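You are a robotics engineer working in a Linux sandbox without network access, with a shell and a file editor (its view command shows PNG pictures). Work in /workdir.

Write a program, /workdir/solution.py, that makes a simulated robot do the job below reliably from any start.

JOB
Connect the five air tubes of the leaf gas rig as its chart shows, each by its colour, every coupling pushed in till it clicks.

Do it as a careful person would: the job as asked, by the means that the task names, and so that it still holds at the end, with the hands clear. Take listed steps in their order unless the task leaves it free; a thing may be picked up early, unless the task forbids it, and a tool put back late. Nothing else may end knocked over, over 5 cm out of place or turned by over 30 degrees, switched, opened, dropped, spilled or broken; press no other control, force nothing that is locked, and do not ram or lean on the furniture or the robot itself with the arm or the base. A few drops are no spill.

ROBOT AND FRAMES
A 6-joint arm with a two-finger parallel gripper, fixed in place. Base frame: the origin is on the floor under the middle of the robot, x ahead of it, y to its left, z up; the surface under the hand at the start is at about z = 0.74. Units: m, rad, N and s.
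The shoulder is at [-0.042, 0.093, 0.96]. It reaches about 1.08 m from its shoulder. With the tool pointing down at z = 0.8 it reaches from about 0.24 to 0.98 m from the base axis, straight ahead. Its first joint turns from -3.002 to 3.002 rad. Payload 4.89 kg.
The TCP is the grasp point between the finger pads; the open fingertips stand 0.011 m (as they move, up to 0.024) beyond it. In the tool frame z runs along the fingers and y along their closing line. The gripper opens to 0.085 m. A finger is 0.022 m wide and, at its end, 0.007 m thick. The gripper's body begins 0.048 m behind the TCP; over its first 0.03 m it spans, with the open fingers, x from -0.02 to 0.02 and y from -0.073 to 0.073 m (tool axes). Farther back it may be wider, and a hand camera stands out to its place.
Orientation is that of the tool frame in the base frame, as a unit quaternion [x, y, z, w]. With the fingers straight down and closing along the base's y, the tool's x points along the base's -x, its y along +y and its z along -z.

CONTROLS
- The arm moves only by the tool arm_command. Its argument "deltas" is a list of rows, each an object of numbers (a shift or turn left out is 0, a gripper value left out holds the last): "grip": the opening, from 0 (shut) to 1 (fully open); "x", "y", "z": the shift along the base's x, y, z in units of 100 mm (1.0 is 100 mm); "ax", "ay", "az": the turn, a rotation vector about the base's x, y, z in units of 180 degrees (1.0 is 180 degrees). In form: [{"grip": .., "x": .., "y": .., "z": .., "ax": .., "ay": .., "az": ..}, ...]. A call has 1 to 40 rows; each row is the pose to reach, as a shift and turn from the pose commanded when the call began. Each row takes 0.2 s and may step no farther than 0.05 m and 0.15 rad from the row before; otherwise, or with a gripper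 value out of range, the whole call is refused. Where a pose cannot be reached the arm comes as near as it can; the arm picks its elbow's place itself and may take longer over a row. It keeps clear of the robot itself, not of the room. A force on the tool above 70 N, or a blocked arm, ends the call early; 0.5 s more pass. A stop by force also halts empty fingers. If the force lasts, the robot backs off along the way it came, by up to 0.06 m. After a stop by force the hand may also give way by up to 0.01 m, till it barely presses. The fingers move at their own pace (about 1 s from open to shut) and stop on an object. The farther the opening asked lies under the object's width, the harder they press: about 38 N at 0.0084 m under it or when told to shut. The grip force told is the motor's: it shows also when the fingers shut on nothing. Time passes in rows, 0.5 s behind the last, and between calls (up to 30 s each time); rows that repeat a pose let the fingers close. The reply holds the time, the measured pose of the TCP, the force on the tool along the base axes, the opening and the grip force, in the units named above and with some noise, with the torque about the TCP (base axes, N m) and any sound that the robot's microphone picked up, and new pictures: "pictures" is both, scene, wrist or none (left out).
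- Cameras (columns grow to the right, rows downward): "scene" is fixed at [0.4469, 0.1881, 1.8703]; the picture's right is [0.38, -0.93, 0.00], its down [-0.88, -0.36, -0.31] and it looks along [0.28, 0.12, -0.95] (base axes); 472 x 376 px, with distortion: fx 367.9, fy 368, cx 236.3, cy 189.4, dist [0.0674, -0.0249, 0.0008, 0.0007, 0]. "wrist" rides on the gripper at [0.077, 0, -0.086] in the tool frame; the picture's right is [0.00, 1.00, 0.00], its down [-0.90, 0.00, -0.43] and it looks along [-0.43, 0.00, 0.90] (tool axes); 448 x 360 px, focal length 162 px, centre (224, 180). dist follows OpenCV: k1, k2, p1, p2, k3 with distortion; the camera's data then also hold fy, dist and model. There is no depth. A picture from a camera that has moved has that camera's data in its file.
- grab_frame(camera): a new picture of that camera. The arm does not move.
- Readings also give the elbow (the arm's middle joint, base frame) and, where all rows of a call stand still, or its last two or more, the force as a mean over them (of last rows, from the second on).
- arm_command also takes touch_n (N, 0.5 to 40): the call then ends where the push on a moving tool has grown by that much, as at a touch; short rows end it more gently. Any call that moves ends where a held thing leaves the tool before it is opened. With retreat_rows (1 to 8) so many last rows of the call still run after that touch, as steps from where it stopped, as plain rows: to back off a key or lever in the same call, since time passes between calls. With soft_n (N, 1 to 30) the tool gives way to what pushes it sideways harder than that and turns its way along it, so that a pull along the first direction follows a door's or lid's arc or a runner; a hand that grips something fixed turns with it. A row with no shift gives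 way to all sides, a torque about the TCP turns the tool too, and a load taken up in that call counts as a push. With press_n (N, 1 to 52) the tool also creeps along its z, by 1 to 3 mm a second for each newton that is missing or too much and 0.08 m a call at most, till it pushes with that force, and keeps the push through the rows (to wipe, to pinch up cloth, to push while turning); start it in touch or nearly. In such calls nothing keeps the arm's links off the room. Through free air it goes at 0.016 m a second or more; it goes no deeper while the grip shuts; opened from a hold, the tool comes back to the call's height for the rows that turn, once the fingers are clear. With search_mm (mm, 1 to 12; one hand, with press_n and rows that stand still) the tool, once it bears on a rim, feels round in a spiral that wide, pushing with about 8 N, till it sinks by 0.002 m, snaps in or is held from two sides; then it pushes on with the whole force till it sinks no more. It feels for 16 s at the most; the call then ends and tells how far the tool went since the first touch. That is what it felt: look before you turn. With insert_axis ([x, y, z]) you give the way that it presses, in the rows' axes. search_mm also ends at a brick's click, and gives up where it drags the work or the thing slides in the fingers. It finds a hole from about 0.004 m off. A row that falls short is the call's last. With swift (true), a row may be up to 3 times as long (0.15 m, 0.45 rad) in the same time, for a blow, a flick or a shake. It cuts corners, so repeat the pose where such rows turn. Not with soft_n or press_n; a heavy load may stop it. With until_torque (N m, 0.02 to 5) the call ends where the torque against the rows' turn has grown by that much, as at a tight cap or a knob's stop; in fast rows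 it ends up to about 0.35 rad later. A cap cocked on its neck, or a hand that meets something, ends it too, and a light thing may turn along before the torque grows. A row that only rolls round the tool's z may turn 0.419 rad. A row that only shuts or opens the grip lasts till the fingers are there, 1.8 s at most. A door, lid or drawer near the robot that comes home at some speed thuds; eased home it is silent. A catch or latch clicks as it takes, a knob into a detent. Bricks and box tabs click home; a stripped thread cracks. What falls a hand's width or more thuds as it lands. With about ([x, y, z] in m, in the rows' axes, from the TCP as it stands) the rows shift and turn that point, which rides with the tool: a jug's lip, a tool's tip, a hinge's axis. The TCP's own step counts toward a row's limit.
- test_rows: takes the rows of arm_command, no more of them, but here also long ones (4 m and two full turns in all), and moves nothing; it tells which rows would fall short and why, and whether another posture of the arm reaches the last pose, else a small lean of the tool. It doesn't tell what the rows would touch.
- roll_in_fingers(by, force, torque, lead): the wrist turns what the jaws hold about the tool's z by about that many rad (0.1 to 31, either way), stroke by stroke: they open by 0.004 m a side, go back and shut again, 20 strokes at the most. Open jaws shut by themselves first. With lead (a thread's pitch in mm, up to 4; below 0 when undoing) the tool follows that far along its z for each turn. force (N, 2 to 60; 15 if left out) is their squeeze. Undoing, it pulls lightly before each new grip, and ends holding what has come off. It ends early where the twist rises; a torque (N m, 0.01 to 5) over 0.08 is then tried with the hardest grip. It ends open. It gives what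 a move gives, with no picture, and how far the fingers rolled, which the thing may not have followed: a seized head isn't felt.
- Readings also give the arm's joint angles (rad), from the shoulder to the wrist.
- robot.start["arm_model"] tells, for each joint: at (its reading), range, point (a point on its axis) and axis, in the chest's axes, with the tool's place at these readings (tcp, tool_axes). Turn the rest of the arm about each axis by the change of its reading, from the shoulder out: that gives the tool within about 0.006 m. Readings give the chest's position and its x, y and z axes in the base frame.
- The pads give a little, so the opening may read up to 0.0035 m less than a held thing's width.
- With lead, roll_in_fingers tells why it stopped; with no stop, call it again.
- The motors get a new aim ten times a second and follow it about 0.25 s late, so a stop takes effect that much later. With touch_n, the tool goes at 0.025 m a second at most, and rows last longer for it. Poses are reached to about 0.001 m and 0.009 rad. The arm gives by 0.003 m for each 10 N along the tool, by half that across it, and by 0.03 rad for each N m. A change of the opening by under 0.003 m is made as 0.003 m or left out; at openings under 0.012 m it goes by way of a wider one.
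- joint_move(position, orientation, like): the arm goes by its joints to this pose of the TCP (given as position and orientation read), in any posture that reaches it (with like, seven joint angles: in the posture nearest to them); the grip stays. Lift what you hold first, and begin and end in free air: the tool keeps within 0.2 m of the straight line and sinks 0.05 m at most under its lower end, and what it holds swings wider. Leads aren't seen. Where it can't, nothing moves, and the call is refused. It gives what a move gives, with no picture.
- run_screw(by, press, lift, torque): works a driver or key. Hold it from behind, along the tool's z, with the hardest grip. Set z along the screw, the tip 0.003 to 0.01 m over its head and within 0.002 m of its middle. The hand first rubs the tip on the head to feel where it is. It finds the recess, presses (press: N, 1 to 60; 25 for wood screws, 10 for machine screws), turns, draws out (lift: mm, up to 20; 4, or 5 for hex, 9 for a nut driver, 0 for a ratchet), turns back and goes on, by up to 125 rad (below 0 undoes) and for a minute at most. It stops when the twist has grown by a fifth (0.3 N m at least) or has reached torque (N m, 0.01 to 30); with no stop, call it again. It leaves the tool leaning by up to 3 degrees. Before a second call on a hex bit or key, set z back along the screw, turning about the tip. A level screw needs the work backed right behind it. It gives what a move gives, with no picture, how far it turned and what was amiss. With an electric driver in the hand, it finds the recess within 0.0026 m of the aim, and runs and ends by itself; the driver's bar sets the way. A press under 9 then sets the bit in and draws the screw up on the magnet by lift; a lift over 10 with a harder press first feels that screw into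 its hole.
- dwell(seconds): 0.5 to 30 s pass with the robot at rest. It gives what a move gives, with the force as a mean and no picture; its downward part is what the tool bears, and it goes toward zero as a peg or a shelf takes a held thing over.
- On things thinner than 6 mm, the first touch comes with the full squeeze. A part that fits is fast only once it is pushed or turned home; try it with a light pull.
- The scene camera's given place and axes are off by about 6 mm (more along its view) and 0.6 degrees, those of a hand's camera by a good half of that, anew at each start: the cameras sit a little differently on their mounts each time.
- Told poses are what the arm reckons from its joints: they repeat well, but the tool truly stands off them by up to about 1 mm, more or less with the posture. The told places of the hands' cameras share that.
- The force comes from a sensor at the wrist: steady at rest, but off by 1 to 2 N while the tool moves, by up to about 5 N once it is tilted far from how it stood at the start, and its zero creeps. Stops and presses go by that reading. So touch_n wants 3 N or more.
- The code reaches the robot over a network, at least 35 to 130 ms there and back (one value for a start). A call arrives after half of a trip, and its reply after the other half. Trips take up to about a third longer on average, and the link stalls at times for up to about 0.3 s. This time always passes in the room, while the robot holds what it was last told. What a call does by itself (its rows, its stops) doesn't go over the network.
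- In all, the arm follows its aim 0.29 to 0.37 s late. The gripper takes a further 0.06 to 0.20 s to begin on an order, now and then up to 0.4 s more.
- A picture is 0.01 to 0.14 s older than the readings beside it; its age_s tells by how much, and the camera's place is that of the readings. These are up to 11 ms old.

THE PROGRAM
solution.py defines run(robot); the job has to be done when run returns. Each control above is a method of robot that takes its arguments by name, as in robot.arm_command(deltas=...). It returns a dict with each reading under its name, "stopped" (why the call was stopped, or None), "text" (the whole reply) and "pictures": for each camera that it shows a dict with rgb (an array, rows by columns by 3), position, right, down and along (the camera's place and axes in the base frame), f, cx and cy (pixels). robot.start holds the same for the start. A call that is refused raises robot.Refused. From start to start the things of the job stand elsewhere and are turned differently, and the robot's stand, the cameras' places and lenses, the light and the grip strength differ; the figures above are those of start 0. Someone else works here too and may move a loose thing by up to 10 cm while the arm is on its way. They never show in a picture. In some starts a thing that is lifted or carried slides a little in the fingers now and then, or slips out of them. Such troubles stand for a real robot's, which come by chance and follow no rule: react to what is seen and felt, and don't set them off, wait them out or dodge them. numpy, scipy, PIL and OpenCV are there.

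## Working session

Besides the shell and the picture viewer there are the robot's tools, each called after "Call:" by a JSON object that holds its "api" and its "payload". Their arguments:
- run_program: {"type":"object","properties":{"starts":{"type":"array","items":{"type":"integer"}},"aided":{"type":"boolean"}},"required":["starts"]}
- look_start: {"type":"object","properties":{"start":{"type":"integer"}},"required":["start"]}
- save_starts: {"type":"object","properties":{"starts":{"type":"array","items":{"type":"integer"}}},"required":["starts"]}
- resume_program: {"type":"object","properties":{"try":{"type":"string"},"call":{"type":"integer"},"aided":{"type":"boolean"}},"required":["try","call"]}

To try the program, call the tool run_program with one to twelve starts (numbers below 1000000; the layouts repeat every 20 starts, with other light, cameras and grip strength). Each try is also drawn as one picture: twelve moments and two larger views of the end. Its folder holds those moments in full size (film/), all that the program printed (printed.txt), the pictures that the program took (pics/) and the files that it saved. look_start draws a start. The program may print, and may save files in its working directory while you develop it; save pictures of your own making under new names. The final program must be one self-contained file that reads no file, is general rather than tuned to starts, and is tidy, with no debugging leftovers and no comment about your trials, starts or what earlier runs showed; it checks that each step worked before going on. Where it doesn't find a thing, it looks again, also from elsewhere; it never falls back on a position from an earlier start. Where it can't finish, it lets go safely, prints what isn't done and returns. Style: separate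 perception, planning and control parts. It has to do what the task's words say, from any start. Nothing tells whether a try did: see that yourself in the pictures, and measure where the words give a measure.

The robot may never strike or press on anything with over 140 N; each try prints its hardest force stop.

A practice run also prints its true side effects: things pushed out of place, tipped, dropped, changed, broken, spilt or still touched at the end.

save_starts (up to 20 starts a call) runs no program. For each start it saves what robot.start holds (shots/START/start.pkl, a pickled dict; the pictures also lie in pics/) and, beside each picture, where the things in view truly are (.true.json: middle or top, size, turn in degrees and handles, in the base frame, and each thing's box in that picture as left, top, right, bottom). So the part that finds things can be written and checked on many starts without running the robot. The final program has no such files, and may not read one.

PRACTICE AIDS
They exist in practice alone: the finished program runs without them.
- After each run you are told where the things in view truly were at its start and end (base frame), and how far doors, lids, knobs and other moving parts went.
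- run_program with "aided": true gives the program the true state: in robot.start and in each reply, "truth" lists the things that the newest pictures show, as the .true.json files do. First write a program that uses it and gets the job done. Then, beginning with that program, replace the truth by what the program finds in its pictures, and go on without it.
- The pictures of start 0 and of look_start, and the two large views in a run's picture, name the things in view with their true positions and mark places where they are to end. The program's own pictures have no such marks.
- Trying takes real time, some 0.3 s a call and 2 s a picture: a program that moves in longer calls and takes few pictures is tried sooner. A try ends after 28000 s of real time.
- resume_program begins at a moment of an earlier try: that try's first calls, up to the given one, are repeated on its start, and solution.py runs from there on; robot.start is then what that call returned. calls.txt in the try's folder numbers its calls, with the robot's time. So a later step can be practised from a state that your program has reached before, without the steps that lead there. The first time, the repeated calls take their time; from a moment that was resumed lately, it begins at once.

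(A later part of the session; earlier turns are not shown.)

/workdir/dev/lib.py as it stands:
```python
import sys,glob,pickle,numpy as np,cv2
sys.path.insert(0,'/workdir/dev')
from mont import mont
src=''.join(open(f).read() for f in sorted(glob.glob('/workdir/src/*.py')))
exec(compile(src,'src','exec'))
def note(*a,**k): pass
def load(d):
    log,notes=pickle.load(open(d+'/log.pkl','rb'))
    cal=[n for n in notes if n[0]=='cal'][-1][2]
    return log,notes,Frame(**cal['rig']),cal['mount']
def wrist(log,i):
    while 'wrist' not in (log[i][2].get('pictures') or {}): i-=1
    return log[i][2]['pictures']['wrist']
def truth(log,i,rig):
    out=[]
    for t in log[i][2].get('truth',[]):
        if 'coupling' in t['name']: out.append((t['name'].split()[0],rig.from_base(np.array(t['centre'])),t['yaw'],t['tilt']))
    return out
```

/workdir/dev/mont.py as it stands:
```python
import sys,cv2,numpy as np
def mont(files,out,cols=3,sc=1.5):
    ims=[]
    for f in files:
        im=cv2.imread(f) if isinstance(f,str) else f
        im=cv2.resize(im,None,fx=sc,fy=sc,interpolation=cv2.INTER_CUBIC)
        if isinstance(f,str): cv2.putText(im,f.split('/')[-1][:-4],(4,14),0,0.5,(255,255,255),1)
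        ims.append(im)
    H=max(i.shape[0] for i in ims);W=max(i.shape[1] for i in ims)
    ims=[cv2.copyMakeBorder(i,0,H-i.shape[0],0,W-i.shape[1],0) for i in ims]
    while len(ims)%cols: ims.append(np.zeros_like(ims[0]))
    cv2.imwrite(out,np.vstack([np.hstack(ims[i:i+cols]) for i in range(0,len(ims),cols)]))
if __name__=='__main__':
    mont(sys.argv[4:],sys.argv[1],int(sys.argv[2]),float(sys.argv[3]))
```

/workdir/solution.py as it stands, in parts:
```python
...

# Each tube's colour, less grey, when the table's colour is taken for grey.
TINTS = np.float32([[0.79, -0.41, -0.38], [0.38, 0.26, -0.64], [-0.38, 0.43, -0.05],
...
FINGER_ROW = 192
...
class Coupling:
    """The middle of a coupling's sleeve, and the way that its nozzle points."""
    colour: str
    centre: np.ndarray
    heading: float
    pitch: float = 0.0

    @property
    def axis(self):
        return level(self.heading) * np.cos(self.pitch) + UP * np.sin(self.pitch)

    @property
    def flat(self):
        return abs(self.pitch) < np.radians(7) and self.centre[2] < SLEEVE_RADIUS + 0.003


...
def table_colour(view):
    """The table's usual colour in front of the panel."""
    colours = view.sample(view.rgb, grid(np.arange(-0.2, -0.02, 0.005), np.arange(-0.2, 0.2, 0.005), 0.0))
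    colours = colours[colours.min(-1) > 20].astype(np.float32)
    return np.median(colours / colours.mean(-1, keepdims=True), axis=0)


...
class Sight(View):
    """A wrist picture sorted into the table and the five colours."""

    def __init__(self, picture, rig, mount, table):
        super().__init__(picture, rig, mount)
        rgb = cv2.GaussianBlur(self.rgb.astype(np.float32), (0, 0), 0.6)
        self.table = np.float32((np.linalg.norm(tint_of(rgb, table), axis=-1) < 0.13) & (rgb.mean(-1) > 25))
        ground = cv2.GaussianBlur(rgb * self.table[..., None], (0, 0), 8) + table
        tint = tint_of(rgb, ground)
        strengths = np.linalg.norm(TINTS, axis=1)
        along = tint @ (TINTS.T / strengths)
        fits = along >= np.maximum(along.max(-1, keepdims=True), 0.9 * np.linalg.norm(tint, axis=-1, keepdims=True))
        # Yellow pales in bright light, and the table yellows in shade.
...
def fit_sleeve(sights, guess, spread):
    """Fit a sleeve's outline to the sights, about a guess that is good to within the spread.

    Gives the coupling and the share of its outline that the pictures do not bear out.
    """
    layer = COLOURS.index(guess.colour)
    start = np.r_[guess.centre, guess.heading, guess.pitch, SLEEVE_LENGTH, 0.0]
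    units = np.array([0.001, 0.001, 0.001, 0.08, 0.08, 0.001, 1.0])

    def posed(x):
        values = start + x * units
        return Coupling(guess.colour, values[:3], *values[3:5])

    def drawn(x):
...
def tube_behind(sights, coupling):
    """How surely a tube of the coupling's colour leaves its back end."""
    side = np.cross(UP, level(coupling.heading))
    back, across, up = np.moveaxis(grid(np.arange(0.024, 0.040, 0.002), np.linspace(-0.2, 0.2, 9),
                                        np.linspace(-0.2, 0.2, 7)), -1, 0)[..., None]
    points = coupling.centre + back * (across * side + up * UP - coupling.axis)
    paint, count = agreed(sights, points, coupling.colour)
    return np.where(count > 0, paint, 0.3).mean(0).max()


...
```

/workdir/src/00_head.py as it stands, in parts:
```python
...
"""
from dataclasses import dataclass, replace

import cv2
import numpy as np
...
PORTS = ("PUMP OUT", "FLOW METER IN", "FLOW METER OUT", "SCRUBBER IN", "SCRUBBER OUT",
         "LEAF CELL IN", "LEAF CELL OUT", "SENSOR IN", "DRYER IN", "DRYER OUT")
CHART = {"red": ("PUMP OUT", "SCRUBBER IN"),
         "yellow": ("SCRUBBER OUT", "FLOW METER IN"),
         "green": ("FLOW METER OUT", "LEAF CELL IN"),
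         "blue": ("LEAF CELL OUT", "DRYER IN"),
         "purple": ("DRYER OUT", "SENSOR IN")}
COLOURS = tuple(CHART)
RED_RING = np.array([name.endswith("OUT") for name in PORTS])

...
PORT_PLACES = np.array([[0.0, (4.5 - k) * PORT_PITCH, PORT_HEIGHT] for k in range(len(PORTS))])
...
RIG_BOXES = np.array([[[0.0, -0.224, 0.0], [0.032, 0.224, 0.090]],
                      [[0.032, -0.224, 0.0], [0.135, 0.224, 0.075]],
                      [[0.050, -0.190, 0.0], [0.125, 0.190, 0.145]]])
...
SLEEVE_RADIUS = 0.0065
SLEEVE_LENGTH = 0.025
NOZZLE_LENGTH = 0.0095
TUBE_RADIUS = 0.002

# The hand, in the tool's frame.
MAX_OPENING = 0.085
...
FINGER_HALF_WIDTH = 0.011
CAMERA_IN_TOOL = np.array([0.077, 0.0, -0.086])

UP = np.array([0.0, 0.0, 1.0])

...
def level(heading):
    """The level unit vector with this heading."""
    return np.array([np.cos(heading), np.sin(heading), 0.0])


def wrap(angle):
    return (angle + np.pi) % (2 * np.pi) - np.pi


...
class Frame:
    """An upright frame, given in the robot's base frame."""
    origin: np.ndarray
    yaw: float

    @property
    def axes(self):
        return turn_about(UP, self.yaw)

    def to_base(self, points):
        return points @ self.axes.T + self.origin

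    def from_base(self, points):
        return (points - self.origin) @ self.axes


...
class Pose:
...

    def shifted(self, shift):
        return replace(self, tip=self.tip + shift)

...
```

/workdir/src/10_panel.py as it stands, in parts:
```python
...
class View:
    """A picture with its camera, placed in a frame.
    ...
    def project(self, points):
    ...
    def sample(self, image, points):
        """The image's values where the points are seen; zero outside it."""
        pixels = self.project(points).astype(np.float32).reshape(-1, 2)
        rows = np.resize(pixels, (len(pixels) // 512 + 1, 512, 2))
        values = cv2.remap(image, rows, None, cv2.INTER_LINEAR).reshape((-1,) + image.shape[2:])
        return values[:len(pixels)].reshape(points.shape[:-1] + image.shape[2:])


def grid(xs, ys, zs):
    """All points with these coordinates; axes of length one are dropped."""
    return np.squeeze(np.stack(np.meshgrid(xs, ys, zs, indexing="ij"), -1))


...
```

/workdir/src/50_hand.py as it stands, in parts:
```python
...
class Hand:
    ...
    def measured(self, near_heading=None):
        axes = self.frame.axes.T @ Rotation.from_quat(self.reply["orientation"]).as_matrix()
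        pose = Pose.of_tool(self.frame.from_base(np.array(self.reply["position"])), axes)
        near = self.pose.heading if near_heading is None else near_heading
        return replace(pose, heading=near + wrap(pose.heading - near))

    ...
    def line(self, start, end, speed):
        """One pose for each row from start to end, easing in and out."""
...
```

```bash
cd /workdir && python3 - <<'EOF'
p='src/10_panel.py'; s=open(p).read()
s=s.replace('''

def grid(xs''','''
    def sees(self, points, border=1):
        """Whether a wrist picture shows the points, hidden by neither the fingers nor the rig."""
        pixels = self.project(points)
        seen = ((pixels > border) & (pixels < np.array([self.rgb.shape[1] - 1, FINGER_ROW]) - border)).all(-1)
        way = points - self.position + 1e-9
        for low, high in RIG_BOXES:
            a, b = (low - self.position) / way, (high - self.position) / way
            enters, leaves = np.minimum(a, b).max(-1), np.maximum(a, b).min(-1)
            seen = seen & ~((enters < leaves) & (enters < 1) & (leaves > 0))
        return seen


def grid(xs''',1)
open(p,'w').write(s)
p='src/00_head.py'; s=open(p).read()
s=s.replace("CAMERA_IN_TOOL = np.array([0.077, 0.0, -0.086])\n","CAMERA_IN_TOOL = np.array([0.077, 0.0, -0.086])\nFINGER_ROW = 193  # the fingers show in the wrist camera's picture from this row on\n")
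s=s.replace("from dataclasses import dataclass, replace\n","from dataclasses import dataclass, replace\nfrom itertools import product\n")
s=s.replace('''RED_RING =''','''PORTS_OF = {colour: sorted(PORTS.index(name) for name in ends) for colour, ends in CHART.items()}
RED_RING =''')
s=s.replace("NOZZLE_LENGTH = 0.0095\n","NOZZLE_LENGTH = 0.0095\nFERRULE_LENGTH = 0.009\n").replace("TUBE_RADIUS = 0.002\n","TUBE_RADIUS = 0.002\nTUBE_LENGTH = 0.30\n")
s=s.replace('''def wrap(angle):''','''def left_of(heading):
    return level(heading + np.pi / 2)


def wrap(angle):''')
s=s.replace('''    def shifted(self, shift):''','''    @property
    def camera(self):
        return self.tcp + self.axes @ CAMERA_IN_TOOL

    def shifted(self, shift):''')
open(p,'w').write(s)
EOF
cat > src/20_tubes.py <<'EOF'
# ======================================================================================
# Perception: tubes and couplings
# ======================================================================================

# Each tube's colour, less grey, when the table's colour is taken for grey.
TINTS = np.float32([[0.79, -0.41, -0.38], [0.38, 0.26, -0.64], [-0.38, 0.43, -0.05],
                    [-0.55, -0.24, 0.79], [-0.10, -0.39, 0.49]])
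# How much of each tint steel, white or shade may show without being that colour.
FALSE_TINT = np.float32([0.18, 0.24, 0.20, 0.38, 0.20])


@dataclass(frozen=True)
class Coupling:
    """The middle of a coupling's sleeve, and the way that its nozzle points."""
    colour: str
    centre: np.ndarray
    heading: float = 0.0
    pitch: float = 0.0

    @property
    def axes(self):
        """Columns: along the nozzle, to its left, and upward."""
        return Rotation.from_euler("ZY", [self.heading, -self.pitch]).as_matrix()

    @property
    def axis(self):
        return self.axes[:, 0]

    def reversed(self):
        return replace(self, heading=wrap(self.heading + np.pi), pitch=-self.pitch)


def seated_coupling(colour, port):
    return Coupling(colour, PORT_PLACES[port] - [SLEEVE_LENGTH / 2, 0, 0])


def table_colour(view):
    """The table's usual colour in front of the panel."""
    colours = view.sample(view.rgb, grid(np.arange(-0.2, -0.02, 0.005), np.arange(-0.2, 0.2, 0.005), 0.0))
    colours = colours[colours.min(-1) > 20].astype(np.float32)
    return np.median(colours / colours.mean(-1, keepdims=True), axis=0)


def tint_of(rgb, ground):
    ratio = rgb / ground * ground.mean(-1, keepdims=True)
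    brightness = ratio.mean(-1, keepdims=True)
    return (ratio - brightness) / (brightness + 4)


class Sight(View):
    """A wrist picture sorted into the table and the five colours.

    By colour, solid is near 1 on the sleeves, and trace is so on the thin tubes as well.
    """

    def __init__(self, picture, rig, mount, table):
        super().__init__(picture, rig, mount)
        rgb = cv2.GaussianBlur(self.rgb.astype(np.float32), (0, 0), 0.6)
        self.table = np.float32((np.linalg.norm(tint_of(rgb, table), axis=-1) < 0.13) & (rgb.mean(-1) > 25))
        tint = tint_of(rgb, cv2.GaussianBlur(rgb * self.table[..., None], (0, 0), 8) + table)
        strengths = np.linalg.norm(TINTS, axis=1)
        along = tint @ (TINTS.T / strengths)
        fits = along >= np.maximum(along.max(-1), 0.9 * np.linalg.norm(tint, axis=-1))[..., None]
        # Yellow pales in bright light, and the table yellows in shade.
        along[..., COLOURS.index("yellow")] *= np.interp(rgb[..., 1], [70, 170, 215, 245], [0.7, 1.0, 1.4, 2.2])
        self.solid, self.trace = {}, {}
        for k, colour in enumerate(COLOURS):
            share = along[..., k] / strengths[k] * fits[..., k]
            self.solid[colour] = np.clip((share - FALSE_TINT[k]) / 0.45, 0, 1)
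            ridge = cv2.morphologyEx(share, cv2.MORPH_TOPHAT, np.ones((9, 9))) / 0.25 - 0.4
            peak = cv2.dilate(share, np.ones((5, 5))) + 1e-6
            core = np.clip(4 * share / peak - 2, 0, 1)
            self.trace[colour] = np.clip(np.maximum(ridge, self.solid[colour]), 0, 1) * core

    def outline(self, coupling, length=SLEEVE_LENGTH):
        angles = np.linspace(0, 2 * np.pi, 20, endpoint=False)
        rim = SLEEVE_RADIUS * np.c_[0 * angles, np.cos(angles), np.sin(angles)]
        half = np.array([length / 2, 0, 0])
        corners = self.project(coupling.centre + np.r_[rim - half, rim + half] @ coupling.axes.T)
        return corners[cv2.convexHull(corners.astype(np.float32), returnPoints=False)[:, 0]]

    def patch(self, coupling, last_row):
        """The pixels in and round a sleeve, its colour there, and how far no other colour covers them."""
        outline, size = self.outline(coupling), (self.rgb.shape[1], last_row)
        low = np.clip(outline.min(0) - 5, 0, size).astype(int)
        high = np.clip(outline.max(0) + 6, low, np.minimum(low + 80, size)).astype(int)
        pixels = np.mgrid[low[0]:high[0], low[1]:high[1]].reshape(2, -1).T
        pixels = pixels[outside_by(outline, pixels) < 4]
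        at = pixels[:, 1], pixels[:, 0]
        others = np.max([self.solid[colour] for colour in COLOURS if colour != coupling.colour], axis=0)
        return pixels, self.solid[coupling.colour][at], 1 - cv2.dilate(others, np.ones((3, 3)))[at]

    def trace_without(self, coupling):
        """The traces, with this coupling rubbed out."""
        keep = np.ones(self.rgb.shape[:2], np.float32)
        cv2.fillConvexPoly(keep, np.round(self.outline(coupling, 0.036)).astype(np.int32), 0)
        return {**self.trace, coupling.colour: self.trace[coupling.colour] * cv2.erode(keep, np.ones((7, 7)))}


def outside_by(outline, pixels):
    """How far the pixels lie outside a convex outline; below zero inside."""
    edges = np.roll(outline, -1, axis=0) - outline
    normals = edges[:, ::-1] * [1, -1] / (np.linalg.norm(edges, axis=1, keepdims=True) + 1e-9)
    return (pixels @ normals.T - (normals * outline).sum(1)).max(1)


def agreed(sights, images, points, least_seen=1):
    """The least value that the points have in the images of the sights that see them."""
    seen = np.array([sight.sees(points) for sight in sights])
    values = np.array([sight.sample(image, points) for sight, image in zip(sights, images)])
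    return np.where(seen, values, 1).min(0) * (seen.sum(0) >= least_seen)


def tube_at(sights, colour, points):
    return agreed(sights, [sight.trace[colour] for sight in sights], points)


def fit_sleeve(sights, guess, spread, last_row=FINGER_ROW):
    """Fit a sleeve's outline to the sights, about a guess that is good to within the spread.

    The spread is along, across and above the guess, in heading and in pitch.  Gives the
    coupling and the share of its outline that the pictures do not bear out.
    """
    units = np.array([0.001, 0.001, 0.001, 0.08, 0.08, 0.001, 1.0])

    def posed(x):
        x = x * units
        return Coupling(guess.colour, guess.centre + guess.axes @ x[:3], guess.heading + x[3], guess.pitch + x[4])

    def drawn(x):
        """The sleeve's cover of each pixel; the last two unknowns allow for colour that bleeds."""
        outside = [outside_by(sight.outline(posed(x), SLEEVE_LENGTH + x[5] * units[5]), some)
                   for sight, some in zip(sights, pixels)]
        return 0.5 - 0.5 * np.tanh((np.concatenate(outside) - x[6]) / 0.9)

    def cost(x):
        return np.r_[(drawn(x) - paint) * weight, 0.5 * x * units / np.r_[spread, 0.001, 0.5]]

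    x = np.zeros(7)
    for _ in range(2):
        pixels, paint, weight = zip(*(sight.patch(posed(x), last_row) for sight in sights))
        paint, weight = np.concatenate(paint), np.concatenate(weight)
        x = least_squares(cost, x, loss="soft_l1", f_scale=0.4, max_nfev=15, ftol=1e-3).x
    wrong = np.maximum(np.abs(drawn(x) - paint) - 0.3, 0) / 0.7
    return posed(x), (wrong @ weight + 1) / (drawn(x) @ weight + 1)


def tube_behind(sights, coupling):
    """How surely a tube of the coupling's colour leaves its back end."""
    back, across, up = np.moveaxis(grid(np.arange(0.023, 0.040, 0.002), np.linspace(-0.2, 0.2, 11),
                                        np.linspace(-0.21, 0.21, 7)), -1, 0)
    points = coupling.centre + np.stack([-back, back * across, back * up], -1) @ coupling.axes.T
    return tube_at(sights, coupling.colour, points).mean(0).max()


def find_couplings(sights, colour, low, high):
    """The couplings of a colour between two corners, the clearest first.

    With one sight they are taken to lie flat; with more, their heights are measured.
    """
    step, stereo = 0.002, len(sights) > 1
    heights = np.arange(SLEEVE_RADIUS, 0.055, 0.004) if stereo else SLEEVE_RADIUS
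    points = grid(np.arange(low[0], high[0], step), np.arange(low[1], high[1], step), heights)
    points = points.reshape(points.shape[:2] + (-1, 3))
    paint = agreed(sights, [sight.solid[colour] for sight in sights], points, 1 + stereo)
    bulk = ndimage.gaussian_filter(paint, (2, 2, 0))
    peaks = np.argwhere((bulk > 0.42) & (bulk == ndimage.maximum_filter(bulk, (9, 9, 7))))
    spread = [0.01, 0.01, 0.01, 1.0, 0.2] if stereo else [0.01, 0.01, 0.0002, 1.0, 0.02]
    found = []
    for i, j, k in sorted(peaks, key=lambda peak: -bulk[tuple(peak)])[:6]:
        near = np.s_[max(i - 7, 0):i + 8, max(j - 7, 0):j + 8, k]
        offsets = (points[near] - points[i, j, k])[..., :2].reshape(-1, 2)
        longest = np.linalg.eigh(offsets.T * (paint[near] * bulk[near]).ravel() @ offsets)[1][:, 1]
        guess = Coupling(colour, points[i, j, k], np.arctan2(longest[1], longest[0]))
        seeing = [sight for sight in sights if sight.sees(guess.centre)]
        if not seeing:
            continue
        coupling, misfit = fit_sleeve(seeing, guess, spread)
        coupling = max(coupling.reversed(), coupling, key=lambda c: tube_behind(seeing, c))
        note("fit", coupling=coupling, misfit=misfit, bulk=bulk[i, j, k], behind=[tube_behind(seeing, c) for c in (coupling, coupling.reversed())])
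        if misfit < 0.25 and all(np.linalg.norm(coupling.centre - c.centre) > 0.012 for _, c in found):
            found.append((misfit, coupling))
    return [coupling for _, coupling in sorted(found, key=lambda pair: pair[0])]


def tube_runs(sights, colour, low, high):
    """Points where a tube runs straight along the table, each with its heading."""
    step = 0.001
    points = grid(np.arange(low[0], high[0], step), np.arange(low[1], high[1], step), TUBE_RADIUS + 0.001)
    trace = ndimage.gaussian_filter(tube_at(sights, colour, points), 1.0)
    xx, xy, yy = (ndimage.gaussian_filter(trace, 3.0, order) for order in ((2, 0), (1, 1), (0, 2)))
    ridge = np.hypot(xx - yy, 2 * xy)
    peaks = (ridge == ndimage.maximum_filter(ridge * (trace > 0.3), 5)) & (ridge > 0.012) & (xx + yy < -0.6 * ridge)
    return list(zip(points[peaks], 0.5 * np.arctan2(2 * xy, xx - yy)[peaks]))


EOF
cat > dev/t3.py <<'EOF'
from lib import *
import lib,time
F=[]
lib.note=lambda tag,**k:F.append(k)
E={'top':[],'sv':[]}; ims=[]
COL=dict(zip(COLOURS,np.float32([[0,0,255],[0,220,255],[0,200,0],[255,80,0],[220,0,180]])))
for k in (0,2,7,10,14,16,17,19):
    log,notes,rig,mount=load(f'runs/006_start{k}')
    tc=table_colour(View(wrist(log,1),rig,mount))
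    tops=[n for n in notes if n[0]=='top']; sv=[n for n in notes if n[0]=='survey']
    for mode,pair in [('top',tops[0:2]),('top',tops[4:6]),('sv',sv[:1]),('sv',sv[1:])]:
        S=[Sight(wrist(log,n[1]),rig,mount,tc) for n in pair]
        T=truth(log,pair[0][1],rig)
        if k in (7,14,16):
            im=sum(S[0].trace[c][...,None]*COL[c] for c in COLOURS).astype(np.uint8)
            for c in COLOURS:
                for p,h in tube_runs(S,c,(-.25,-.55),(.2,.55)):
                    q=S[0].project(np.array([p-.004*left_of(h),p+.004*left_of(h)])); cv2.line(im,*np.round(q).astype(int),(255,255,255),1)
            ims.append(np.vstack([S[0].rgb[:200,:,::-1],im[:200]]))
        for c in COLOURS:
            tt=[t for t in T if t[0]==c and all(s.sees(t[1],8) for s in S)]
            if not tt: continue
            m=np.mean([t[1] for t in tt],0); F.clear()
            found=find_couplings(S,c,m-0.08,m+0.08) if mode=='top' else find_couplings(S,c,(-.3,-.6),(.3,.6))
            for t in tt:
                f=min(found,key=lambda f:np.linalg.norm(f.centre-t[1]),default=None)
                if f is None or np.linalg.norm(f.centre-t[1])>.01: print(k,mode,c,'MISSED',t[1].round(2),[(round(float(q["misfit"]),2),round(float(q["bulk"]),2)) for q in F]); continue
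                q=min(F,key=lambda q:np.linalg.norm(q['coupling'].centre-f.centre))
                dh=np.degrees(wrap(f.heading+rig.yaw-np.radians(t[2]+90)))
                if abs(dh)>20: print(k,mode,c,'flipped',t[1].round(2),np.round(q['behind'],2))
                else: E[mode].append(np.r_[(f.centre-t[1])*1000,dh,np.degrees(f.pitch),q['misfit'],q['behind']])
            for f in found:
                if all(np.linalg.norm(f.centre-t[1])>.01 for t in T): print(k,mode,c,'EXTRA',f.centre.round(3))
for m in E: print(m,len(E[m]),'\n',np.percentile(E[m],[2,25,50,75,98],axis=0).round(2))
mont(ims,'v/b.png',4,1)
EOF
sed -i '1i import numpy as _n; _n.set_printoptions(suppress=True,linewidth=200)' dev/lib.py; python3 dev/t3.py
```

```text
0 top red EXTRA [ 0.013 -0.32   0.005]
0 top purple EXTRA [-0.066 -0.031 -0.001]
2 sv purple EXTRA [-0.098 -0.243  0.007]
2 sv purple EXTRA [-0.052 -0.271  0.006]
7 sv purple EXTRA [-0.054 -0.273  0.007]
10 top purple EXTRA [-0.14  -0.217  0.008]
10 top purple EXTRA [-0.086 -0.209  0.004]
14 sv purple MISSED [-0.17 -0.14  0.01] [(0.07, 0.93), (0.27, 0.88), (0.27, 0.6), (0.4, 0.43)]
16 top yellow MISSED [-0.1   0.26  0.01] [(0.17, 0.48)]
17 top purple EXTRA [-0.202 -0.201  0.005]
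top 60 
 [[ -1.39  -1.51  -2.12  -3.62 -17.56   0.     0.56   0.  ]
 [ -0.03  -0.32  -0.02  -0.63  -3.33   0.01   0.82   0.  ]
 [  0.65   0.11   1.1    0.43  -1.06   0.02   0.89   0.  ]
 [  1.13   0.66   2.61   1.5    1.75   0.03   0.95   0.  ]
 [  2.77   1.41   4.85   6.65  13.6    0.15   1.     0.17]]
sv 81 
 [[-2.2  -5.71 -0.95 -2.92 -0.13  0.01  0.06  0.  ]
 [-0.33 -0.72 -0.24 -0.93 -0.01  0.02  0.65  0.  ]
 [ 0.35  0.08 -0.01  0.03  0.03  0.03  0.89  0.  ]
 [ 1.18  0.75  0.32  1.17  0.08  0.03  0.98  0.  ]
 [ 2.96  3.11  0.99  3.99  0.29  0.07  1.    0.01]]
```

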